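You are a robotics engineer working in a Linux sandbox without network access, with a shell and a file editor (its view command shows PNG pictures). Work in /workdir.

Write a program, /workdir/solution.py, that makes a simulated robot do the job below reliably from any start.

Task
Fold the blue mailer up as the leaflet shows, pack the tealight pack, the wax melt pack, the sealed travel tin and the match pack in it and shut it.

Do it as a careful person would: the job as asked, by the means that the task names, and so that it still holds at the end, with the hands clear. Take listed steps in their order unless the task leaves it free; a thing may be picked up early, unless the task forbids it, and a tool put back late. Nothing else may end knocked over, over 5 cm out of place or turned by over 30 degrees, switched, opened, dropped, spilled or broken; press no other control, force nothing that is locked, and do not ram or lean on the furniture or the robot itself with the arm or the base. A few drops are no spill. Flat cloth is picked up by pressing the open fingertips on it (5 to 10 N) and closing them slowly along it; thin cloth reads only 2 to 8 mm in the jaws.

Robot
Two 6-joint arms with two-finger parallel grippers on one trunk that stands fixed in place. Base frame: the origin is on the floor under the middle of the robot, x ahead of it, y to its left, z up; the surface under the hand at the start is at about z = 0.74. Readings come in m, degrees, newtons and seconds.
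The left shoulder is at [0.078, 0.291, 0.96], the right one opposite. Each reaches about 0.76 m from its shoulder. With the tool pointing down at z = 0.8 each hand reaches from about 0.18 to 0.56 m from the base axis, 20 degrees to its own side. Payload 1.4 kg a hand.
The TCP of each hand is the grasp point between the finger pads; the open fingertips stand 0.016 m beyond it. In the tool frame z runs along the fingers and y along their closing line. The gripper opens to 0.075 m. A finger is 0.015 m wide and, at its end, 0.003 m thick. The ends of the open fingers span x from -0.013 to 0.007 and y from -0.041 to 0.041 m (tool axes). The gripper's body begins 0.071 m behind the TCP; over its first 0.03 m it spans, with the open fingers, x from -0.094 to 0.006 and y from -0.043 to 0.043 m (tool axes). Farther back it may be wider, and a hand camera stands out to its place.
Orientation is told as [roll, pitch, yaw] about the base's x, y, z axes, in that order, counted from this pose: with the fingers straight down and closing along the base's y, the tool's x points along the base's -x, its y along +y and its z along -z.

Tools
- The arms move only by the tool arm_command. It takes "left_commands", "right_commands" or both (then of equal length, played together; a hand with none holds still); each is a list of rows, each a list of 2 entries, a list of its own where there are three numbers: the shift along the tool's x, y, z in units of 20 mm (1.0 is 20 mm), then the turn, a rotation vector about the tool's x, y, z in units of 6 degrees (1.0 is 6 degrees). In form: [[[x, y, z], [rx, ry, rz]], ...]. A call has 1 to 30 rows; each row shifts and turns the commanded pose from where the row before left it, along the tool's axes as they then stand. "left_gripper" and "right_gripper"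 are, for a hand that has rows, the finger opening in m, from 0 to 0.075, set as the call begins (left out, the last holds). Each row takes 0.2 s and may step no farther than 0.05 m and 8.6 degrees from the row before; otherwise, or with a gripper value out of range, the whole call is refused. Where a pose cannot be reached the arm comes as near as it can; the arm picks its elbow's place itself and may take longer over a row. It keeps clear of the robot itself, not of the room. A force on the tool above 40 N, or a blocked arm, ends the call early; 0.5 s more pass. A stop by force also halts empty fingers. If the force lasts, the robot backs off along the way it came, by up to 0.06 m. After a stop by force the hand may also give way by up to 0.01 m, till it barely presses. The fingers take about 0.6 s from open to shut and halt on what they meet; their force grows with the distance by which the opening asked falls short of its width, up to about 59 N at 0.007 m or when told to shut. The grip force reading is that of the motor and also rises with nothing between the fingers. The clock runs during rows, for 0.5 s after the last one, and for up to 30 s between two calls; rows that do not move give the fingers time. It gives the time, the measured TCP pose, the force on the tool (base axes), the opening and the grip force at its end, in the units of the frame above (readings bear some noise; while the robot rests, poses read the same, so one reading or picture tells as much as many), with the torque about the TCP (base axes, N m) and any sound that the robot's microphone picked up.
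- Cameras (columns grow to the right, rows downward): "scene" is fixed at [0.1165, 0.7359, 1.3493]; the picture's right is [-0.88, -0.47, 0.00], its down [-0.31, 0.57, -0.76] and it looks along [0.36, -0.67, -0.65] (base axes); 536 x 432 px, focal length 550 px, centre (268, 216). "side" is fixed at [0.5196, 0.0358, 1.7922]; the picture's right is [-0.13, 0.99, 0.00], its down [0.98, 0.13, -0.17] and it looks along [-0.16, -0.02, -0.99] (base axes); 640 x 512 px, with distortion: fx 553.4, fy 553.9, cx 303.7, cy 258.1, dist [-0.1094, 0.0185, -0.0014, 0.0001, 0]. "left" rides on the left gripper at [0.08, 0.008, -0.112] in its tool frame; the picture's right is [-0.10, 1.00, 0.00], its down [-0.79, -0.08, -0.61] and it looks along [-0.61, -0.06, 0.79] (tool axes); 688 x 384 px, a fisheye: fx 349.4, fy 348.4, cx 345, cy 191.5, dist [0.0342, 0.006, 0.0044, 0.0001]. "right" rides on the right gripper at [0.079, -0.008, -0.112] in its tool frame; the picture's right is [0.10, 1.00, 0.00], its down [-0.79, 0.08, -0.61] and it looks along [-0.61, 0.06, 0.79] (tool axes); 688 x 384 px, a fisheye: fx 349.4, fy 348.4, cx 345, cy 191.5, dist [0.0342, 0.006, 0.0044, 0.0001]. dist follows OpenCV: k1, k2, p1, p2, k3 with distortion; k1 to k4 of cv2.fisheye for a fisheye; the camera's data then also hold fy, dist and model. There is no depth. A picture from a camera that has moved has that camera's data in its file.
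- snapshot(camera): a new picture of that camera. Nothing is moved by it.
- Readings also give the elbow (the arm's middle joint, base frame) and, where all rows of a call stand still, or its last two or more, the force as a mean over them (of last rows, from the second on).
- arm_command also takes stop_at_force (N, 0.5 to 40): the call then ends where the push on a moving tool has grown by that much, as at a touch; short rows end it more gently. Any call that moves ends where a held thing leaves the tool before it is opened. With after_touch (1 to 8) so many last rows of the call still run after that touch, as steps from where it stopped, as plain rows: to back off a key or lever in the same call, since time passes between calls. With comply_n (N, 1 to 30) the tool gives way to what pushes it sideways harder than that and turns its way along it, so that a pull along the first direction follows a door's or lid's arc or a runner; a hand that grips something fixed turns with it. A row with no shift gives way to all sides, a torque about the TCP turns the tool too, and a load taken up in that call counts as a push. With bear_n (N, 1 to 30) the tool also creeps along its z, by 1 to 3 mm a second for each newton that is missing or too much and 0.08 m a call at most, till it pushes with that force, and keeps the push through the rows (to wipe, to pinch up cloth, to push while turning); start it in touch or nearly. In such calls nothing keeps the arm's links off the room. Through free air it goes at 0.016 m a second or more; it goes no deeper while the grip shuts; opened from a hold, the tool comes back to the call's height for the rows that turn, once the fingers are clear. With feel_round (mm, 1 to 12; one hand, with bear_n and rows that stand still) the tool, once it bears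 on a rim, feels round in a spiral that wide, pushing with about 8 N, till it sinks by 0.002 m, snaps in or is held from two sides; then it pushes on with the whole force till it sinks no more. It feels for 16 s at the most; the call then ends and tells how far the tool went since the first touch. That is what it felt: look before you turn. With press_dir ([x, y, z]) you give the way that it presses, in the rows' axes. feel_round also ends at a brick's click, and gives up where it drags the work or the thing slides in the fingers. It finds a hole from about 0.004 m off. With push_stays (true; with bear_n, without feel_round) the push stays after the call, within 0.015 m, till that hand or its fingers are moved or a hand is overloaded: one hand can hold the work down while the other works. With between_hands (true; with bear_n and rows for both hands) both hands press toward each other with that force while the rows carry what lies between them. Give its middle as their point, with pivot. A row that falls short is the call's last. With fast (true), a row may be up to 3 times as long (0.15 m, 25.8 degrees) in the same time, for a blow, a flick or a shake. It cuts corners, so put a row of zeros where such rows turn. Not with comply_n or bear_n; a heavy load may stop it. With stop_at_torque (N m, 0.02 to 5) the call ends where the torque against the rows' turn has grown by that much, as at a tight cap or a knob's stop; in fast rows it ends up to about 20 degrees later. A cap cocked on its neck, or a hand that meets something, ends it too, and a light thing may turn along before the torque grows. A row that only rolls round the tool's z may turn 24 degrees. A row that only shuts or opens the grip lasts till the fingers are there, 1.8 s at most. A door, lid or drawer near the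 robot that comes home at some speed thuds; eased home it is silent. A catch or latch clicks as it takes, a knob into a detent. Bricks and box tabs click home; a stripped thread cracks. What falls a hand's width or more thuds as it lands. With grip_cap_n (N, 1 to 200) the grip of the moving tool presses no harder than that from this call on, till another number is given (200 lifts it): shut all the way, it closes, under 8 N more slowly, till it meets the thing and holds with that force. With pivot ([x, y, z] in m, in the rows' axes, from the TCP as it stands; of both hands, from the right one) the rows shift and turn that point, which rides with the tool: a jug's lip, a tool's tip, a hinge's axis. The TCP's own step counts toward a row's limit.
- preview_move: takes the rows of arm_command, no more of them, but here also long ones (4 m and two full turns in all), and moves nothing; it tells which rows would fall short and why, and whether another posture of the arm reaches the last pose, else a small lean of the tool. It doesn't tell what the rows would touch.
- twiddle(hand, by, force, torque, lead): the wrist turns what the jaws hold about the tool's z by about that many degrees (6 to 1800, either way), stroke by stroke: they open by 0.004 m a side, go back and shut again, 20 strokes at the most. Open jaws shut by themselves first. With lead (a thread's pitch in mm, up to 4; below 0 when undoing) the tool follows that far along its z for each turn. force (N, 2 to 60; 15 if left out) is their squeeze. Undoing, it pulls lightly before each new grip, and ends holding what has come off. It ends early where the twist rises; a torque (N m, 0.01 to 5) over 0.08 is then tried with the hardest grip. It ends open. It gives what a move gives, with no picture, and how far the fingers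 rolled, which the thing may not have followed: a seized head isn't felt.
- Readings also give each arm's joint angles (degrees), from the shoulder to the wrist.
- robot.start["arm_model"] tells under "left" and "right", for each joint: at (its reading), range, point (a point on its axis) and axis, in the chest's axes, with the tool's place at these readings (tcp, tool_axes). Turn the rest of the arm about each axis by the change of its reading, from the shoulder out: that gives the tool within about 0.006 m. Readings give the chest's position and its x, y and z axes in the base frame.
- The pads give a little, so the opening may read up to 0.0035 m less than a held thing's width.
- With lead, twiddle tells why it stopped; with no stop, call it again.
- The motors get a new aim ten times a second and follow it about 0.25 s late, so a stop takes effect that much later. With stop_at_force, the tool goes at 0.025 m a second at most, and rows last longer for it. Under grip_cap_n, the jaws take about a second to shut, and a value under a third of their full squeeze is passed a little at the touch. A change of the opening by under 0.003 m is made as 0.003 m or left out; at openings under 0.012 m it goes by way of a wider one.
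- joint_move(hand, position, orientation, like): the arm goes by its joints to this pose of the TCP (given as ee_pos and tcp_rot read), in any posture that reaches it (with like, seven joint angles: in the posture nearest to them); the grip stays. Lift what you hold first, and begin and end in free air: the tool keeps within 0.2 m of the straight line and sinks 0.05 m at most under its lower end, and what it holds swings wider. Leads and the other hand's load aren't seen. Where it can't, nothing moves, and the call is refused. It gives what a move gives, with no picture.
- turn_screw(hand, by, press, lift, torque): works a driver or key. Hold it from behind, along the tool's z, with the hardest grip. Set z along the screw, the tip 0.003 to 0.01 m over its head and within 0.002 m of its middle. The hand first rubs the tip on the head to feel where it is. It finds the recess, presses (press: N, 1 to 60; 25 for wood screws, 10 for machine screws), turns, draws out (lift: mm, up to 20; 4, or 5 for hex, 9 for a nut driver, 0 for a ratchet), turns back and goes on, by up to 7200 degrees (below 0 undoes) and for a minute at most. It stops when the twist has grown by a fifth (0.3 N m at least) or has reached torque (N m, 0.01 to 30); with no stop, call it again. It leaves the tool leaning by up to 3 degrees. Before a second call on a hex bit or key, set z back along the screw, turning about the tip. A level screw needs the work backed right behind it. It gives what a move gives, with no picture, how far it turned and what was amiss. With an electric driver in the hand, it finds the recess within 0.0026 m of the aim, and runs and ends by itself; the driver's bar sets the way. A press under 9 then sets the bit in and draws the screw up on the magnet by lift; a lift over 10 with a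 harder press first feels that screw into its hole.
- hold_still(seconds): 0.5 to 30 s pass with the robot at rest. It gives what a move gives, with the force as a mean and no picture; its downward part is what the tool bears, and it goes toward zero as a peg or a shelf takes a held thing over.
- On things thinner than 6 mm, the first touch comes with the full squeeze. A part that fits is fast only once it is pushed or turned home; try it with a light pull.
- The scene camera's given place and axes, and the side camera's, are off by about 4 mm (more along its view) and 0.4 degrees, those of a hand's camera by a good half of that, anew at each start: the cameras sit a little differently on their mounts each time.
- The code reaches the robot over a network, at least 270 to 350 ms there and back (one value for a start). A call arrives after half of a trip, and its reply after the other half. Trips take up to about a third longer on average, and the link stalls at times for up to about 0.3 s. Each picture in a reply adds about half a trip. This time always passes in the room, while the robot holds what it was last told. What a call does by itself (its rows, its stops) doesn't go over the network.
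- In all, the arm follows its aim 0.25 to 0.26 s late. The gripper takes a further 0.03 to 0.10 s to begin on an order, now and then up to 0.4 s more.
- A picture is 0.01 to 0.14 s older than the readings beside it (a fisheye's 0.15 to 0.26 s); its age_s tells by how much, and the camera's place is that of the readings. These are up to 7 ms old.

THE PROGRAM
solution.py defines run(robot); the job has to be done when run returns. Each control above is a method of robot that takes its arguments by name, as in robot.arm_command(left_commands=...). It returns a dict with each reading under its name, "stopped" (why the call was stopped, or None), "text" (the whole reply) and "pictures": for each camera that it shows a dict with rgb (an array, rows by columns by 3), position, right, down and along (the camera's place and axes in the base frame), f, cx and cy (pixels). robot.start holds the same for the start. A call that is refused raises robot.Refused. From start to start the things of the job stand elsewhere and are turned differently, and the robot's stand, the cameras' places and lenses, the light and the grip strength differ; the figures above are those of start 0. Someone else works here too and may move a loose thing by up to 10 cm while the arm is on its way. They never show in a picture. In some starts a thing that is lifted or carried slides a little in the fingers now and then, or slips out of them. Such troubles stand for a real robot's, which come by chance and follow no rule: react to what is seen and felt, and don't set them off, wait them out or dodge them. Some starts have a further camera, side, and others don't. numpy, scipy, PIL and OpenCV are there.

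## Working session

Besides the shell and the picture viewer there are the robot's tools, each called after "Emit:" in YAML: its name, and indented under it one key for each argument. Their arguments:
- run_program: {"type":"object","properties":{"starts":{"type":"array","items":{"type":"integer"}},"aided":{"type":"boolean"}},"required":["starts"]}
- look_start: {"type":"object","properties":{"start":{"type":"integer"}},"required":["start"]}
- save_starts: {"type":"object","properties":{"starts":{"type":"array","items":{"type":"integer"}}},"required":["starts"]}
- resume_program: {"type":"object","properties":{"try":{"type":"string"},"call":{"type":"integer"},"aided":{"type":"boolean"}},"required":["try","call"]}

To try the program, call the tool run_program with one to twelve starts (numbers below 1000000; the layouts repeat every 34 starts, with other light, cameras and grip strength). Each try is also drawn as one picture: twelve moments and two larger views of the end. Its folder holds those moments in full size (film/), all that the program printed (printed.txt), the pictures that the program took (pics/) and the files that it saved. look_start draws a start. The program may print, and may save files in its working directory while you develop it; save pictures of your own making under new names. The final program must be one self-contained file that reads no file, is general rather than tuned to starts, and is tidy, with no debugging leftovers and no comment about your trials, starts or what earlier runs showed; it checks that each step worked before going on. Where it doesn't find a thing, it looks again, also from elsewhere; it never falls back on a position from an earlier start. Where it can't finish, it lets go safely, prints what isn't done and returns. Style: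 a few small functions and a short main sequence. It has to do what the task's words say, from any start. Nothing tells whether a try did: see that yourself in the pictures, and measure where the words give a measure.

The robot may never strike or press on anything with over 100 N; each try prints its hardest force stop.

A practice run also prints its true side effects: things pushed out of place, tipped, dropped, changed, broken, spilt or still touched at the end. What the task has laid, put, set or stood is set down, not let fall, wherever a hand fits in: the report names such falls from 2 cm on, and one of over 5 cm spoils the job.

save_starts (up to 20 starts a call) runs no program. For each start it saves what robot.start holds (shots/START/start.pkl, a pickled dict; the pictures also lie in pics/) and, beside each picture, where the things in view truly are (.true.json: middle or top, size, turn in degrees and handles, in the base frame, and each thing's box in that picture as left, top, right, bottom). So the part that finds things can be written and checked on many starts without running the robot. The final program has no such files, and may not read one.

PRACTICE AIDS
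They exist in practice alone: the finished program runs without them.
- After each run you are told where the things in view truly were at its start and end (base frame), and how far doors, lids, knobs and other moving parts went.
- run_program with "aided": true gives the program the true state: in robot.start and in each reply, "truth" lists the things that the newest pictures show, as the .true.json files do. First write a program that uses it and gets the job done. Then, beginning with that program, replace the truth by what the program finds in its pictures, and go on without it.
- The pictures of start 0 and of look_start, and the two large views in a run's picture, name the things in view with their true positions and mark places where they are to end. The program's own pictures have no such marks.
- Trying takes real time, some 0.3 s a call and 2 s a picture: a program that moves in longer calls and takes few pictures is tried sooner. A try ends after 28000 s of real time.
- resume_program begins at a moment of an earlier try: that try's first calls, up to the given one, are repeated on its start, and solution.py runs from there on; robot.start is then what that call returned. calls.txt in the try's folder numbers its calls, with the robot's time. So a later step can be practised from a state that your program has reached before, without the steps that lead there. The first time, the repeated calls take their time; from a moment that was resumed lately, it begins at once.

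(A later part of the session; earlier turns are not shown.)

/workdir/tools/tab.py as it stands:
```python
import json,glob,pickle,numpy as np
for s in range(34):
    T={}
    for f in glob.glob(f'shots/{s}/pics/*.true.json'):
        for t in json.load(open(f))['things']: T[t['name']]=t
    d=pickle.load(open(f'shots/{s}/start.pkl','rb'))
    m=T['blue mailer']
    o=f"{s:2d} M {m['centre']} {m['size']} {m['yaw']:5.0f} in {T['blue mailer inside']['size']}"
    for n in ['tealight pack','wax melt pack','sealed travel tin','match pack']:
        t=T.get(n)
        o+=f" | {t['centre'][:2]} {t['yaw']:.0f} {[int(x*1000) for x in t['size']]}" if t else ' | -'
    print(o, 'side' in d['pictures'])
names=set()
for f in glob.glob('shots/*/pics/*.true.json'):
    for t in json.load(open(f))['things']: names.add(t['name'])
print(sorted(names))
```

```bash
cd /workdir && cat src/e4.py tools/model.py tools/pnp.py tools/logs.py tools/armid3.py; python3 tools/tab.py; ls view start0/pics shots/4 shots/4/pics
```

```text
def run(robot):
    rig = Rig(robot)
    M = truthM(robot.start['truth'])
    RL = rpy(-42,0,0); RR = rpy(25,0,0)
    fb = lambda p: at(M,p,RR,-1,0.02)
    rig.move(L=at(M,[-30,35,40],RL), R=fb([-30,-135,60]), grip={"L":0,"R":0.02}, wait=2)
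    rig.move(L=at(M,[-30,35,-30],RL), R=fb([-30,-135,-6]), step=0.007, wait=1); say(rig,'down')
    rig.move(R=fb([-30,-92,-3]), step=0.004, wait=1); say(rig,'in','R')
    shot(rig,'right','in')
    def arc(a,r): return fb([-30,-59-r*np.cos(np.radians(a)), r*np.sin(np.radians(a))])
    rig.move(R=[fb([-30,-92,15]), arc(45,40),arc(60,40)], step=0.003, wait=1); say(rig,'60','R')
    prev=60
    for top in [60,90,120,150]:
        rig.move(R=[arc(a,43) for a in range(prev,top+1,10)], step=0.005, wait=1); say(rig,'%d'%top,'R')
        shot(rig,'right','%d'%top)
        rig.move(R=[arc(a,43) for a in range(top,14,-10)], step=0.008, wait=1)
        shot(rig,'right','%d back'%top)
        prev=20
    robot.hold_still(seconds=10)
    shot(rig,'right','10 s')
    robot.hold_still(seconds=20)
    shot(rig,'right','30 s')
import sys; sys.path.insert(0,'/workdir/tools'); sys.path.insert(0,'/workdir/src')
from kins import *
from blank import *
from scipy.spatial import ConvexHull, cKDTree
def boxv(x,y,z): return np.array([[a,b,c] for a in x for b in y for c in z],float)
def cyl(a,b,r,n=10):
    a,b=np.array(a,float),np.array(b,float); d=unit(b-a); u=unit(np.cross(d,[.3,.5,.8])); v=np.cross(d,u)
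    return np.array([p+r*(np.cos(t)*u+np.sin(t)*v) for p in (a,b) for t in np.arange(n)*2*np.pi/n])
SECT=[(16,-6,2.5),(-10,-31,7.5),(-30,-50,15),(-50,-70,26),(-58,-78,29),(-72,-80,29)]
def hand_parts(w,h='L'):
    w=w*1000; P=[]
    for s in (-1,1):
        for (z0,x0,t0),(z1,x1,t1) in zip(SECT,SECT[1:]):
            P.append(('f%+d'%s,np.vstack([boxv((x0,7),(s*w/2,s*(w/2+t0)),(z0,)),boxv((x1,7),(s*w/2,s*(w/2+t1)),(z1,))])))
    P.append(('rail',boxv((-94,7),(-45,45),(-100,-71))))
    P.append(('motor',cyl((-44,0,-100),(-44,0,-170),30)))
    y=8 if h=='L' else -8
    P.append(('rod',cyl((-15,0,-128),(85,y,-121),5,6)))
    P.append(('cam',boxv((-12,12),(-12,12),(-12,12))@turn([0,1,0],37).T+[87,y,-121]))
    return [(n,v/1000) for n,v in P]
def arm_parts(h,T,w,q0=None):
    K=KIN[h]; q,m=K.ik(T,q0); F,pts,ax=K.fk(q)
    P=[(n,apply(T,v)) for n,v in hand_parts(w,h)]
    wc=apply(T,[-0.044,0,-0.166])
    P.append(('j6',cyl(wc-0.03*unit(pts[4]-wc),pts[4]+0.04*unit(pts[4]-wc),0.033)))
    P.append(('j5',cyl(pts[3]-0.038*ax[3],pts[3]+0.038*ax[3],0.035)))
    P.append(('j56',cyl(pts[3],pts[4],0.033)))
    P.append(('fore',cyl(pts[2],pts[3],0.038)))
    P.append(('upper',cyl(pts[1],pts[2],0.042)))
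    return P,q,m
def mailer_parts(M,ang):
    Ps=panel_poses(ang); out=[]
    for n,(_,_,_,o) in PANELS.items():
        v=np.array([[x/1000,y/1000,z] for x,y in o for z in (0,CARD)])
        out.append((n,apply(M@Ps[n],v)))
    return out
def gjk(A,B):
    # distance between convex hulls (Gilbert's algorithm with small QP)
    from scipy.optimize import nnls
    S=[A[0]-B[0]]; v=S[0]
    for _ in range(30):
        p=A[np.argmin(A@v)]-B[np.argmax(B@v)]
        if v@v-v@p<1e-9+1e-3*(v@v): break
        S.append(p); W=np.array(S)
        l,_=nnls(np.vstack([W.T*100,np.ones(len(W))*10]),[0,0,0,10]); l/=l.sum()
        v=l@W; S=[s for s,k in zip(S,l) if k>1e-9]
        if v@v<1e-10: return 0.0
    return float(np.linalg.norm(v))
def clearance(P,Q,limit=0.04,skip=()):
    out={}
    for n,a in P:
        lo,hi=a.min(0),a.max(0)
        for m,b in Q:
            if (n,m) in skip: continue
            if np.linalg.norm(np.maximum(0,np.maximum(lo-b.max(0),b.min(0)-hi)))>limit: continue
            d=gjk(a,b)
            if d<limit: out[n,m]=min(out.get((n,m),1),d)
    return sorted((round(d*1000),k[0],k[1]) for k,d in out.items())
def lowest(P): 
    return sorted((round((v[:,2].min()-0.74)*1000),n) for n,v in P if not n.startswith('f') )[0]
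def render(groups,view,centre,scale=1400,size=(520,440)):
    az,el=np.radians(view); d=np.array([np.cos(el)*np.cos(az),np.cos(el)*np.sin(az),-np.sin(el)])
    r=np.array([np.sin(az),-np.cos(az),0]); dn=np.cross(d,r); B=np.array([r,dn,d])
    W,H=size; img=np.full((H,W,3),235,np.uint8); zb=np.full((H,W),9.,np.float32)
    for parts,col in groups:
        for n,v in parts:
            try: hull=ConvexHull(v)
            except Exception: continue
            c=(v-centre)@B.T; uv=c[:,:2]*scale+[W/2,H/2]
            for tri,eq in zip(hull.simplices,hull.equations):
                nn=B@eq[:3]
                if nn[2]>-1e-3: continue
                t=uv[tri]; x0,y0=np.maximum(np.floor(t.min(0)).astype(int),0); x1,y1=np.minimum(np.ceil(t.max(0)).astype(int)+1,[W,H])
                if x1<=x0 or y1<=y0: continue
                m=np.zeros((y1-y0,x1-x0),np.uint8); cv2.fillConvexPoly(m,np.round((t-[x0,y0])*16).astype(np.int32),1,shift=4)
                X,Y=np.meshgrid(np.arange(x0,x1),np.arange(y0,y1))
                z=c[tri[0],2]-(nn[0]*(X-t[0,0])+nn[1]*(Y-t[0,1]))/scale/nn[2]
                z=np.clip(z,c[tri,2].min(),c[tri,2].max())
                k=(m>0)&(z<zb[y0:y1,x0:x1]); zb[y0:y1,x0:x1][k]=z[k]
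                img[y0:y1,x0:x1][k]=np.array(col)*(0.55+0.45*abs(nn@unit([.4,.5,.75])))
    e=(np.abs(cv2.Laplacian(np.minimum(zb,1),cv2.CV_32F))>0.004); img[e]=img[e]//2
    return img
def check(M,ang,L=None,R=None,wl=0,wr=0,show=None,views=((0,35),(90,5),(0,89)),quiet=False):
    G=[(mailer_parts(M,ang),(230,150,70))]; A={}; s=''
    for h,T,w,col in (('L',L,wl,(90,200,90)),('R',R,wr,(90,90,230))):
        if T is None: continue
        P,q,m=arm_parts(h,T,w); A[h]=P; G.append((P,col))
        s+=f" {h}: m{m:.0f} low{lowest(P)} {[c for c in clearance(P,G[0][0],0.012)][:6]}"
    if len(A)==2: s+=f" LR {clearance(A['L'],A['R'])[:3]}"
    if not quiet: print(s.replace("'",""))
    ims=[render(G,v,M[:3,3]+[0,0,0.07]) for v in views] if show is not None else None
    if show is not None: show+=ims
    return s
TIP=np.array([0.001,0,0.016])
def at(M,p,R,s=0,w=0):
    return pose(apply(M,np.array(p)/1000.)-R@(TIP+[0,s*w/2,0]),R)
from mont import mont
import sys; sys.path.insert(0,'/workdir/tools')
from logs import *
from see import *
np.set_printoptions(precision=2,suppress=True,linewidth=180)
def tM(truth):
    T={t['name']:t for t in truth}
    m=T['blue mailer']; A=[];B=[]
    C={'base':(0,0),'back wall':(0,88.2),'front wall':(0,-87.7),'lid':(0,174.4),'tuck flap':(0,257.1)}
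    for s,n in ((-1,'left'),(1,'right')):
        for k,(x,y) in {'back ear':(116.1,86.7),'front ear':(116,-86.7),'inner wall':(186.7,0),'lid wing':(103.4,175.6),'outer wall':(122.6,0),'wall top':(154.9,0)}.items(): C[n+' '+k]=(s*x,y)
    for k,v in C.items():
        t=T.get('blue mailer'+('' if k=='base' else ' '+k))
        if t: A.append(np.array(v)/1000);B.append(t['centre'][:2])
    A,B=np.array(A),np.array(B)
    if len(A)<4: return pose([*m['centre'][:2],.74],turn([0,0,1],m['yaw']))
    a,b=A-A.mean(0),B-B.mean(0); R=turn([0,0,1],np.degrees(np.arctan2((a[:,0]*b[:,1]-a[:,1]*b[:,0]).sum(),(a*b).sum())))
    return pose([*(B.mean(0)-R[:2,:2]@A.mean(0)),.74],R)
def pnp(pic,M,reaches=(36,24,12,6,3,2)):
    C0=camera_pose(pic); fr=frames_of(M,{})
    x,info=fit_edges(lambda x:([posed(pic,C0@twist(x))],fr),[.01]*3+[.05]*3,reaches)
    return C0@twist(x),info
def overlay(pic,frames,e=None,z=2):
    im=cv2.resize(pic['rgb'][...,::-1],None,fx=z,fy=z,interpolation=cv2.INTER_CUBIC)
    F=frames[EDGE_PANEL]; P=np.einsum('nij,nj->ni',F[:,:3,:3],EDGE_POINT)+F[:,:3,3]
    for u in project(pic,P): 
        if np.abs(u).max()<3000: cv2.circle(im,tuple(np.int32((u+.5)*z)),1,(0,255,255),-1)
    if e:
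        for u in e['uv']: cv2.circle(im,tuple(np.int32((u+.5)*z)),1,(0,0,255),-1)
    return im
if __name__=='__main__':
    D={}
    for s in (4,13,20):
        L=logs(f'/workdir/runs/011_start{s}'); ims=[]
        for l in L[2:]:
            M=tM(l['truth']); C,info=pnp(l['pic'],M); l['C']=C; l['M']=M; l['cov']=info['cov']; l['good']=info['good']; l['edges']=info['edges'][0]; l['r']=info['r']
            ims.append(overlay(posed(l['pic'],C),frames_of(M,{}),info['edges'][0],1))
        print(s,[l['good'] for l in L[2:]],np.median([np.median(abs(l['r'])) for l in L[2:]]))
        D[s]=L[2:]
    pickle.dump(D,open('/workdir/pnp.pkl','wb'))
    mont(ims[0:54:6],3,'/workdir/view/a.png',0.9)
import sys,glob,pickle; sys.path.insert(0,'/workdir/src'); sys.path.insert(0,'/workdir/tools')
from base import *
from mont import mont
def lastrun(): return sorted(glob.glob('/workdir/runs/*'))[-1]
def logs(run=None):
    if run is None: run=lastrun()
    elif isinstance(run,int): run=glob.glob('/workdir/runs/%03d_*'%run)[0]
    return [pickle.load(open(f,'rb')) for f in sorted(glob.glob(run+'/log_*.pkl'))]
if __name__=='__main__':
    a=sys.argv
    L=logs(int(a[1]) if a[1]!='-' else None)
    idx=[int(x) for x in a[4].split(',')] if len(a)>4 else range(1,len(L)+1)
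    mont([L[i-1]['pic']['rgb'][...,::-1] for i in idx],int(a[2]),'/workdir/view/a.png',float(a[3]),[f"{i} {L[i-1]['tag']}" for i in idx])
import sys,io,contextlib; sys.path.insert(0,'/workdir/tools')
with contextlib.redirect_stdout(io.StringIO()):
    from armid2 import *
APEX=np.array([[.007,-.0385,.0133],[.007,.0385,.0133]])
for k,rs in G.items():
    o=[]
    for r in rs[:6]:
        pic=r['l']['pic'];T=r['Tr'];t=[find_tip(pic,u) for u in project(pic,apply(T,APEX))]
        if all(a is not None for a in t): o.append(least_squares(lambda x:(project(pic,apply(T,APEX+x/1000))-t).ravel(),np.zeros(3)).x)
    m=np.median(o,0)/1000
    for r in rs: r['Tt']=r['Tt']@pose(m)
    z=[[ (apply(r['Tt'],[[x,y,.016] for x in(-.005,.007) for y in(-.0018,.0018)])[:,2].min()-.7425)*1000 for r in rr] for rr in (rs[14:20],rs[22:28])]
    print(k,m*1000,'tip z over card',np.mean(z,1),np.std(z,1))
keys=list(G)
for own,shared in [('q',''),('q','e'),('q','g'),('q','ge'),('q','get'),('qt','ge'),('qb','ge'),('qg','e'),('qge',''),('qgeb','')]:
    A=[];y=[];n=6*len(own)
    for i,k in enumerate(keys):
        for r in G[k]:
            a=np.zeros((6,n*6)); a[:,i*n:i*n+n]=design(r,own)
            A.append(np.hstack([a]+([design(r,shared)] if shared else []))*Wt[:,None]); y.append(err(r)*Wt)
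    A=np.vstack(A);y=np.concatenate(y);x=np.linalg.solve(A.T@A+0.03*np.eye(A.shape[1]),A.T@y)
    print(own,shared,((y-A@x).reshape(-1,6)/Wt).std(0),x[n*6:])
    if own=='qge' or (own,shared)==('q','ge'): print(x[:n*6].reshape(6,-1).round(2))
print(np.mean([r['g'] for r in rows],0),np.std([r['g'] for r in rows],0))
 0 M [0.363, 0.011, 0.741] [0.186, 0.118, 0.003]   -43 in [0.142, 0.091] | [0.249, 0.328] -103 [82, 42, 19] | [0.353, 0.337] 24 [75, 40, 18] | [0.365, -0.22] 72 [50, 50, 21] | [0.401, -0.306] -26 [56, 36, 17] True
 1 M [0.404, 0.16, 0.741] [0.186, 0.118, 0.003]   165 in [0.142, 0.091] | [0.368, 0.424] -6 [82, 42, 19] | [0.461, 0.346] -92 [75, 40, 18] | [0.395, -0.284] 174 [50, 50, 21] | [0.491, -0.186] -36 [56, 36, 17] True
 2 M [0.312, -0.066, 0.741] [0.186, 0.118, 0.003]  -109 in [0.142, 0.091] | [0.271, 0.24] -80 [82, 42, 19] | [0.51, 0.255] -25 [75, 40, 18] | [0.273, -0.382] -158 [50, 50, 21] | [0.598, -0.283] -77 [56, 36, 17] True
 3 M [0.454, -0.006, 0.741] [0.186, 0.118, 0.003]   -91 in [0.142, 0.091] | [0.342, 0.173] 23 [82, 42, 19] | [0.633, 0.259] -49 [75, 40, 18] | [0.413, -0.314] -1 [50, 50, 21] | [0.582, -0.28] 88 [56, 36, 17] True
 4 M [0.426, 0.05, 0.741] [0.186, 0.118, 0.003]   -88 in [0.142, 0.091] | [0.369, 0.321] 16 [82, 42, 19] | [0.477, 0.34] -47 [75, 40, 18] | [0.514, -0.243] -172 [50, 50, 21] | [0.483, -0.314] -15 [56, 36, 17] True
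 5 M [0.448, 0.083, 0.741] [0.186, 0.118, 0.003]   -98 in [0.142, 0.091] | [0.516, 0.393] -166 [82, 42, 19] | [0.364, 0.372] -122 [75, 40, 18] | [0.518, -0.334] -115 [50, 50, 21] | [0.423, -0.184] 142 [56, 36, 17] True
 6 M [0.387, 0.045, 0.741] [0.186, 0.118, 0.003]    32 in [0.142, 0.091] | [0.316, 0.408] -76 [82, 42, 19] | [0.457, 0.42] 178 [75, 40, 18] | [0.224, -0.147] 100 [50, 50, 21] | [0.429, -0.24] -46 [56, 36, 17] True
 7 M [0.429, 0.11, 0.741] [0.186, 0.118, 0.003]  -119 in [0.142, 0.091] | [0.348, 0.393] -66 [82, 42, 19] | [0.631, 0.334] -49 [75, 40, 18] | [0.519, -0.223] 86 [50, 50, 21] | [0.7, -0.176] -47 [56, 36, 17] True
 8 M [0.379, 0.016, 0.741] [0.186, 0.118, 0.003]   151 in [0.142, 0.091] | [0.56, 0.225] 84 [82, 42, 19] | [0.478, 0.338] 137 [75, 40, 18] | [0.572, -0.278] 31 [50, 50, 21] | [0.321, -0.416] 123 [56, 36, 17] True
 9 M [0.388, -0.082, 0.741] [0.186, 0.118, 0.003]  -102 in [0.142, 0.091] | [0.548, 0.188] -55 [82, 42, 19] | [0.518, 0.333] -175 [75, 40, 18] | [0.693, -0.228] 172 [50, 50, 21] | [0.526, -0.31] 34 [56, 36, 17] True
10 M [0.482, 0.005, 0.741] [0.186, 0.118, 0.003]  -178 in [0.142, 0.091] | [0.348, 0.245] 92 [82, 42, 19] | [0.483, 0.232] -18 [75, 40, 18] | [0.334, -0.394] 42 [50, 50, 21] | [0.428, -0.357] 165 [56, 36, 17] True
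11 M [0.422, -0.116, 0.741] [0.186, 0.118, 0.003]    -1 in [0.142, 0.091] | [0.351, 0.283] 172 [82, 42, 19] | [0.283, 0.164] -119 [75, 40, 18] | [0.34, -0.34] 129 [50, 50, 21] | [0.246, -0.329] 150 [56, 36, 17] True
12 M [0.402, -0.084, 0.741] [0.186, 0.118, 0.003]  -104 in [0.142, 0.091] | [0.554, 0.3] -154 [82, 42, 19] | [0.563, 0.183] 58 [75, 40, 18] | [0.53, -0.317] 14 [50, 50, 21] | [0.537, -0.404] -26 [56, 36, 17] True
13 M [0.372, -0.021, 0.741] [0.186, 0.118, 0.003]   -80 in [0.142, 0.091] | [0.356, 0.316] 169 [82, 42, 19] | [0.514, 0.309] 70 [75, 40, 18] | [0.486, -0.399] -78 [50, 50, 21] | [0.567, -0.309] -77 [56, 36, 17] True
14 M [0.435, -0.082, 0.741] [0.186, 0.118, 0.003]     2 in [0.142, 0.091] | [0.445, 0.307] 145 [82, 42, 19] | [0.692, 0.286] -147 [75, 40, 18] | [0.583, -0.344] 106 [50, 50, 21] | [0.487, -0.296] 131 [56, 36, 17] True
15 M [0.332, 0.031, 0.741] [0.186, 0.118, 0.003]   -70 in [0.142, 0.091] | [0.26, 0.362] -40 [82, 42, 19] | [0.499, 0.404] -24 [75, 40, 18] | [0.223, -0.194] 177 [50, 50, 21] | [0.513, -0.137] 132 [56, 36, 17] True
16 M [0.335, 0.03, 0.741] [0.186, 0.118, 0.003]  -164 in [0.142, 0.091] | [0.5, 0.22] 154 [82, 42, 19] | [0.303, 0.316] 153 [75, 40, 18] | [0.207, -0.175] 63 [50, 50, 21] | [0.45, -0.28] -137 [56, 36, 17] True
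17 M [0.467, 0.113, 0.741] [0.186, 0.118, 0.003]   143 in [0.142, 0.091] | [0.328, 0.418] -115 [82, 42, 19] | [0.485, 0.424] -109 [75, 40, 18] | [0.529, -0.127] 118 [50, 50, 21] | [0.51, -0.228] -20 [56, 36, 17] True
18 M [0.344, 0.045, 0.741] [0.186, 0.118, 0.003]    42 in [0.142, 0.091] | [0.3, 0.426] 59 [82, 42, 19] | [0.381, 0.293] -101 [75, 40, 18] | [0.248, -0.209] -7 [50, 50, 21] | [0.459, -0.222] -156 [56, 36, 17] True
19 M [0.397, 0.087, 0.741] [0.186, 0.118, 0.003]  -106 in [0.142, 0.091] | [0.344, 0.455] -151 [82, 42, 19] | [0.518, 0.357] -31 [75, 40, 18] | [0.404, -0.272] -46 [50, 50, 21] | [0.581, -0.243] -83 [56, 36, 17] True
20 M [0.376, -0.058, 0.741] [0.186, 0.118, 0.003]   -92 in [0.142, 0.091] | [0.576, 0.241] 143 [82, 42, 19] | [0.363, 0.236] 89 [75, 40, 18] | [0.611, -0.248] -15 [50, 50, 21] | [0.514, -0.335] 168 [56, 36, 17] True
21 M [0.433, -0.039, 0.741] [0.186, 0.118, 0.003]    24 in [0.142, 0.091] | [0.564, 0.302] -95 [82, 42, 19] | [0.317, 0.356] 90 [75, 40, 18] | [0.384, -0.351] -119 [50, 50, 21] | [0.347, -0.261] 64 [56, 36, 17] True
22 M [0.482, -0.111, 0.741] [0.186, 0.118, 0.003]    40 in [0.142, 0.091] | [0.39, 0.343] -53 [82, 42, 19] | [0.536, 0.276] 137 [75, 40, 18] | [0.385, -0.356] -143 [50, 50, 21] | [0.662, -0.305] 161 [56, 36, 17] True
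23 M [0.432, -0.011, 0.741] [0.186, 0.118, 0.003]   -21 in [0.142, 0.091] | [0.401, 0.392] -154 [82, 42, 19] | [0.31, 0.289] -103 [75, 40, 18] | [0.303, -0.325] -39 [50, 50, 21] | [0.367, -0.197] -7 [56, 36, 17] True
24 M [0.361, 0.126, 0.741] [0.186, 0.118, 0.003]   -79 in [0.142, 0.091] | [0.409, 0.443] 90 [82, 42, 19] | [0.562, 0.382] -36 [75, 40, 18] | [0.437, -0.214] -43 [50, 50, 21] | [0.516, -0.064] -24 [56, 36, 17] True
25 M [0.457, 0.11, 0.741] [0.186, 0.118, 0.003]   -88 in [0.142, 0.091] | [0.566, 0.313] 149 [82, 42, 19] | [0.371, 0.403] 166 [75, 40, 18] | [0.634, -0.186] -155 [50, 50, 21] | [0.487, -0.231] -86 [56, 36, 17] True
26 M [0.469, -0.128, 0.741] [0.186, 0.118, 0.003]  -142 in [0.142, 0.091] | [0.427, 0.141] -77 [82, 42, 19] | [0.62, 0.143] -128 [75, 40, 18] | [0.395, -0.505] -86 [50, 50, 21] | [0.541, -0.435] -177 [56, 36, 17] True
27 M [0.465, -0.037, 0.741] [0.186, 0.118, 0.003]  -107 in [0.142, 0.091] | [0.529, 0.236] -172 [82, 42, 19] | [0.635, 0.189] -111 [75, 40, 18] | [0.582, -0.395] -132 [50, 50, 21] | [0.583, -0.275] -89 [56, 36, 17] True
28 M [0.436, 0.157, 0.741] [0.186, 0.118, 0.003]   -96 in [0.142, 0.091] | [0.309, 0.392] 171 [82, 42, 19] | [0.387, 0.495] 122 [75, 40, 18] | [0.377, -0.121] -56 [50, 50, 21] | [0.341, -0.215] 155 [56, 36, 17] True
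29 M [0.316, 0.024, 0.741] [0.186, 0.118, 0.003]  -106 in [0.142, 0.091] | [0.594, 0.351] -153 [82, 42, 19] | [0.469, 0.274] -169 [75, 40, 18] | [0.406, -0.231] -178 [50, 50, 21] | [0.39, -0.353] 70 [56, 36, 17] True
30 M [0.452, 0.168, 0.741] [0.186, 0.118, 0.003]    84 in [0.142, 0.091] | [0.293, 0.424] -20 [82, 42, 19] | [0.402, 0.448] 103 [75, 40, 18] | [0.352, -0.204] 91 [50, 50, 21] | [0.505, -0.139] -87 [56, 36, 17] True
31 M [0.341, -0.089, 0.741] [0.186, 0.118, 0.003]   -69 in [0.142, 0.091] | [0.437, 0.295] 21 [82, 42, 19] | [0.296, 0.184] -72 [75, 40, 18] | [0.397, -0.4] 99 [50, 50, 21] | [0.577, -0.253] -173 [56, 36, 17] True
32 M [0.421, 0.066, 0.741] [0.186, 0.118, 0.003]   -76 in [0.142, 0.091] | [0.406, 0.35] 8 [82, 42, 19] | [0.667, 0.337] -18 [75, 40, 18] | [0.644, -0.295] -88 [50, 50, 21] | [0.588, -0.166] -105 [56, 36, 17] True
33 M [0.382, -0.031, 0.741] [0.186, 0.118, 0.003]   -95 in [0.142, 0.091] | [0.513, 0.181] 111 [82, 42, 19] | [0.499, 0.31] -130 [75, 40, 18] | [0.462, -0.268] 171 [50, 50, 21] | [0.518, -0.418] -172 [56, 36, 17] True
['blue mailer', 'blue mailer back wall', 'blue mailer front wall', 'blue mailer inside', 'blue mailer left back ear', 'blue mailer left front ear', 'blue mailer left inner wall', 'blue mailer left lid wing', 'blue mailer left outer wall', 'blue mailer left wall top', 'blue mailer lid', 'blue mailer right back ear', 'blue mailer right front ear', 'blue mailer right inner wall', 'blue mailer right lid wing', 'blue mailer right outer wall', 'blue mailer right wall top', 'blue mailer tuck flap', 'blue votive cup', 'green votive cup', 'match pack', 'red votive cup', 'sealed travel tin', 'tealight pack', 'wax melt pack', 'white votive cup']
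shots/4:
pics
start.pkl

shots/4/pics:
000_left.json
000_left.png
000_left.true.json
000_right.json
000_right.png
000_right.true.json
000_scene.json
000_scene.png
000_scene.true.json
000_side.json
000_side.png
000_side.true.json

start0/pics:
000_left.json
000_left.png
000_right.json
000_right.png
000_scene.json
000_scene.png
000_side.json
000_side.png

view:
a.png
b.png
```

View /workdir/start0/pics/000_scene.png

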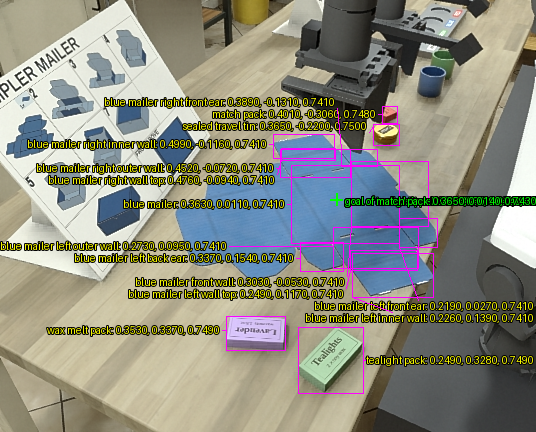

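```bash
cd /workdir && cat tools/armid.py tools/armid2.py src/e5.py tools/kins.py; time python3 tools/armid3.py
```

```text
import sys; sys.path.insert(0,'/workdir/tools')
from pnp import *
D=pickle.load(open('/workdir/pnp.pkl','rb'))
rows=[]
for s,L in D.items():
    st=pickle.load(open(f'/workdir/runs/011_start{s}/start.pkl','rb'))
    for h,n in (('L','left'),('R','right')):
        K=Kin(st['arm_model'][n],st['chest position'])
        for l in L:
            if l['cam']!=n: continue
            q=l['q'][h]; F,J=K.jac(q); Tr=l['read'][h]
            Tt=l['C']@np.linalg.inv(camera_pose(l['pic']))@Tr
            qr,_=K.ik(Tr,q); qt,_=K.ik(Tt,q); qc,_=K.ik(l['cmd'][h],q)
            w=np.r_[l['last'].get(n+'_mean force'),l['last'][n+'_torque']]
            rows.append(dict(s=s,h=h,tag=l['tag'],q=qr,dq=qt-qr,e=qr-qc,tau=J.T@w,K=K,Tr=Tr,Tt=Tt,fk=apart(F,Tr),w=w,l=l))
if __name__=='__main__':
    print('fk err',np.max([r['fk'] for r in rows],0)*[1000,1])
    for r in rows[:28]: print(r['h'],r['tag'][:1],np.degrees(r['q']).round(),'dq',np.degrees(r['dq']).round(1),'tau',r['tau'].round(1),'dp',((r['Tt']-r['Tr'])[:3,3]*1000).round(1))
    E=np.array([r['e'] for r in rows]);T=np.array([r['tau'] for r in rows])
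    for s in D:
      for h in 'LR':
        m=[r['s']==s and r['h']==h for r in rows]
        print(s,h,'K',np.array([np.polyfit(E[m,j],T[m,j],1)[0] for j in range(6)]).round(1),'res',np.array([np.std(T[m,j]-np.polyval(np.polyfit(E[m,j],T[m,j],1),E[m,j])) for j in range(6)]),'dq',np.degrees(np.mean([r['dq'] for r,k in zip(rows,m) if k],0)).round(1),np.degrees(np.std([r['dq'] for r,k in zip(rows,m) if k],0)).round(1))
    # outline residual in mm
    acc={}
    for L in D.values():
        for l in L:
            e=l['edges']; P=apply(l['M'],e['point']); pic=posed(l['pic'],l['C'])
            for p,uvn,r,k,Pw in zip(e['point'],e['normal'],l['r'],e['panel'],P):
                if abs(r)>2.5: continue
                i=np.argmin(np.linalg.norm(EDGE_POINT[:,:2]-p[:2],axis=1)+(EDGE_PANEL!=k))
                o=l['M'][:3,:3]@np.cross(EDGE_ALONG[i],[0,0,1]); g=(project(pic,Pw+o*.001)-project(pic,Pw))@uvn
                if g>0.6: acc.setdefault((list(PANELS)[k].rstrip('LR'),round(abs(p[0])*100)*10,round(p[1]*100)*10),[]).append(-r/g)
    print({k:round(float(np.median(v)),1) for k,v in sorted(acc.items()) if abs(np.median(v))>.35 and len(v)>10})
import sys; sys.path.insert(0,'/workdir/tools')
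from armid import *
from scipy.optimize import least_squares
G={}
for r in rows: G.setdefault((r['s'],r['h']),[]).append(r)
def gravity(K,q):
    F,pts,ax=K.fk(q)
    cs=[(1.4,(pts[1]+pts[2])/2,1),(1.0,(pts[2]+pts[3])/2,2),(0.4,pts[4],3),(1.0,apply(F,[-.044,0,-.11]),5)]
    return np.array([sum(np.cross(c-pts[j],[0,0,-9.8*m])@ax[j] for m,c,k in cs if k>=j) for j in range(6)])
for r in rows:
    r['g']=gravity(r['K'],r['q']); r['J']=r['K'].jac(r['q'])[1]
def err(r):
    return np.r_[(r['Tt']-r['Tr'])[:3,3]*1000, np.degrees(rotvec(r['Tt'][:3,:3]@r['Tr'][:3,:3].T))]
def design(r,kind):
    R=r['Tr'][:3,:3]; J=r['J']*np.array([1000]*3+[57.3]*3)[:,None]/57.3; Z=np.zeros((3,3)); I=np.eye(3); c=[]
    if 'q' in kind: c.append(J)
    if 't' in kind: c.append(np.block([[R,Z],[Z,R]]))
    if 'b' in kind: c.append(np.eye(6))
    if 'g' in kind: c.append(J*r['g']/3)
    if 'e' in kind: c.append(J*np.degrees(r['e']))
    return np.hstack(c)
Wt=np.array([1,1,1,4,4,4.])
for kind in ['q','t','b','qt','tb','qtb','qtg','qte','qtge','qtbge']:
    o=[]
    for k,rs in G.items():
        A=np.vstack([design(r,kind)*Wt[:,None] for r in rs]); y=np.concatenate([err(r)*Wt for r in rs])
        x=np.linalg.solve(A.T@A+0.03*np.eye(A.shape[1]),A.T@y); res=((y-A@x).reshape(-1,6)/Wt); o.append(res.std(0))
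        if kind in('qt','qte'): print('   ',k,x.round(1))
    print(kind,np.mean(o,0))
# stiffness
for KK in ([80,80,80,10,10,10],[80,80,80,20,10,10],[80,80,80,40,10,10]):
    res=np.array([np.linalg.solve(r['J'].T,np.array(KK)*r['e'])-r['w'] for r in rows]); print(KK,res.std(0),res.mean(0))
for r in rows[13:20]: print(np.degrees(r['e']).round(2),r['w'],np.linalg.solve(r['J'].T,np.array([80,80,80,10,10,10])*r['e']).round(1))
fr=np.array([r['e'] for r in rows if r['tag']=='free']); print('free err deg',np.degrees(fr.std(0)),np.degrees(fr.mean(0)))
def run(robot):
    rig = Rig(robot)
    M = truthM(robot.start['truth'])
    pickle.dump({k:v for k,v in robot.start.items()}, open('start.pkl','wb'))
    rng = np.random.default_rng(1)
    kin = {h: Kin(robot.start['arm_model'][rig.name(h)], robot.start['chest position']) for h in 'LR'}
    park = {'L': pose([0.28,0.33,0.93], rpy(0,0,0)), 'R': pose([0.28,-0.33,0.93], rpy(0,0,0))}
    rig.move(L=park['L'], R=park['R'], step=0.04, wait=1); shot(rig,'scene'); shot(rig,'side')
    def rec(h,tag):
        shot(rig, rig.name(h), tag); LOG[-1]['last']={k:v for k,v in rig.last.items() if k!='pictures'}
        pickle.dump(LOG[-1], open('log_%03d.pkl' % len(LOG), 'wb'))
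    for h,s in (('L',1),('R',-1)):
        n=0
        while n<12:
            R = turn([1,0,0],-s*rng.uniform(-5,40)) @ turn([0,1,0],rng.uniform(-25,10)) @ rpy(0,0,-s*rng.uniform(-30,90))
            T = pose([rng.uniform(.33,.52), 0.03+s*rng.uniform(-.03,.16), rng.uniform(.83,.9)], R)
            if kin[h].ik(T)[1]<12: continue
            n+=1
            rig.move(**{h:T}, step=0.03, deg=8, wait=3, grip={h:0.075 if n<7 else 0.0}); rec(h,'free')
        for R,p in ((rpy(-s*25,0,0),[0.40,0.04+s*.07]),(rpy(0,-15,-s*50),[0.44,0.04+s*.05])):
            P = lambda d: pose(np.array([*p,0.7425])+np.array(d)/1000-R@TIP,R)
            rig.move(**{h:P([0,0,50])}, step=0.03, deg=8)
            rig.move(**{h:P([0,0,15])}, step=0.01, wait=3); rec(h,'free')
            for d in ([0,0,-8],[0,0,-25],[15,0,-25],[-15,0,-25],[0,15,-25],[0,-15,-25],[0,0,-25]):
                rig.move(**{h:P(d)}, step=0.008, wait=3); rec(h,'press')
            rig.move(**{h:P([0,0,80])}, step=0.02)
        rig.move(**{h:park[h]}, step=0.04, deg=8)
import sys,pickle; sys.path.insert(0,'/workdir/src')
from base import *
d=pickle.load(open('/workdir/shots/4/start.pkl','rb'))
KIN={'L':Kin(d['arm_model']['left'],d['chest position']),'R':Kin(d['arm_model']['right'],d['chest position'])}
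np.set_printoptions(precision=3,suppress=True,linewidth=160)
(4, 'L') [ 2.48  0.95 -1.8 ] tip z over card [-0.76 -0.58] [0.15 0.14]
(4, 'R') [ 3.56  0.68 -3.66] tip z over card [-0.8  -0.54] [0.13 0.07]
(13, 'L') [ 0.9  -2.61 -1.82] tip z over card [-0.32 -0.26] [0.24 0.19]
(13, 'R') [ 0.67 -2.84 -1.21] tip z over card [-0.38 -0.14] [0.39 0.11]
(20, 'L') [-0.02  0.9  -4.78] tip z over card [-1.53 -1.59] [0.28 0.19]
(20, 'R') [ 3.99  1.17 -1.68] tip z over card [-0.8  -1.02] [0.14 0.29]
q  [1.37 1.63 2.   0.22 0.17 0.19] []
q e [1.16 1.33 1.75 0.16 0.17 0.16] [0.32 0.08 0.03 0.04 0.11 0.13]
q g [1.18 1.64 1.85 0.2  0.21 0.19] [ 0.   -0.04  0.63  0.67 -1.63 -0.18]
q ge [1.02 1.3  1.74 0.16 0.17 0.16] [ 0.    0.03  0.34  1.16 -0.34 -0.16  0.32  0.06  0.01  0.05  0.11  0.13]
[[ 1.36 -2.31  2.83 -4.77  1.17 -3.22]
 [ 1.08  0.1  -0.61 -0.37  3.25 -0.93]
 [-1.71  2.4  -4.02  4.76 -1.71 -2.26]
 [-0.57 -0.21  0.02  0.06  0.3   2.45]
 [ 0.37 -0.49  0.58 -1.24  2.15  2.81]
 [-0.84  0.4  -0.85  0.81 -0.11  2.04]]
q get [1.02 1.29 1.74 0.16 0.17 0.16] [-0.3   0.45  0.49 -0.1   0.    0.9   0.    0.04  0.28  1.34 -0.03 -0.16  0.32  0.06  0.02  0.05  0.11  0.13]
qt ge [0.87 1.3  1.41 0.17 0.17 0.16] [ 0.    0.04  0.43  1.29 -0.06 -0.2   0.31  0.06  0.01  0.05  0.12  0.13]
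qb ge [0.6  0.86 0.43 0.12 0.11 0.14] [ 0.    0.21 -0.07  1.55  1.59  0.    0.31  0.07  0.03  0.04  0.1   0.11]
qg e [0.86 1.24 0.86 0.2  0.22 0.15] [0.32 0.06 0.02 0.05 0.11 0.12]
qge  [0.87 1.2  0.69 0.2  0.2  0.15] []
[[ 1.35 -4.37  3.77 -4.8   1.07 -3.19  0.    0.65 -0.23  1.88  2.04 -0.03  0.3   0.    0.04 -0.03  0.12  0.07]
 [ 1.08  0.23 -0.86 -0.39  3.26 -0.93  0.   -0.01  0.5   1.18 -1.07 -0.01  0.31  0.05  0.03  0.05  0.09  0.15]
 [-1.69  4.66 -5.08  4.88 -1.58 -2.27  0.   -0.64  0.96 -0.43 -2.06 -0.01  0.39  0.15 -0.04  0.15  0.19  0.11]
 [-0.57 -0.17 -0.01  0.04  0.29  2.45  0.    0.01  0.36  1.28 -0.75 -0.02  0.32  0.05  0.02  0.05  0.08  0.21]
 [ 0.36 -0.84  0.1  -0.99  2.09  2.82  0.    0.12  0.68 -0.18  1.43 -0.04  0.25  0.02  0.01  0.03  0.14  0.05]
 [-0.84  0.55 -0.76  0.68 -0.09  2.04  0.   -0.02  0.27  2.14 -1.24 -0.02  0.36  0.05  0.05  0.02  0.08  0.17]]
qgeb  [0.58 0.83 0.39 0.11 0.1  0.13] []
[0.   9.63 4.59 0.54 0.13 0.  ] [0.   1.41 0.44 0.2  0.11 0.  ]
real	0m1.286s
user	0m1.381s
sys	0m0.218s
```

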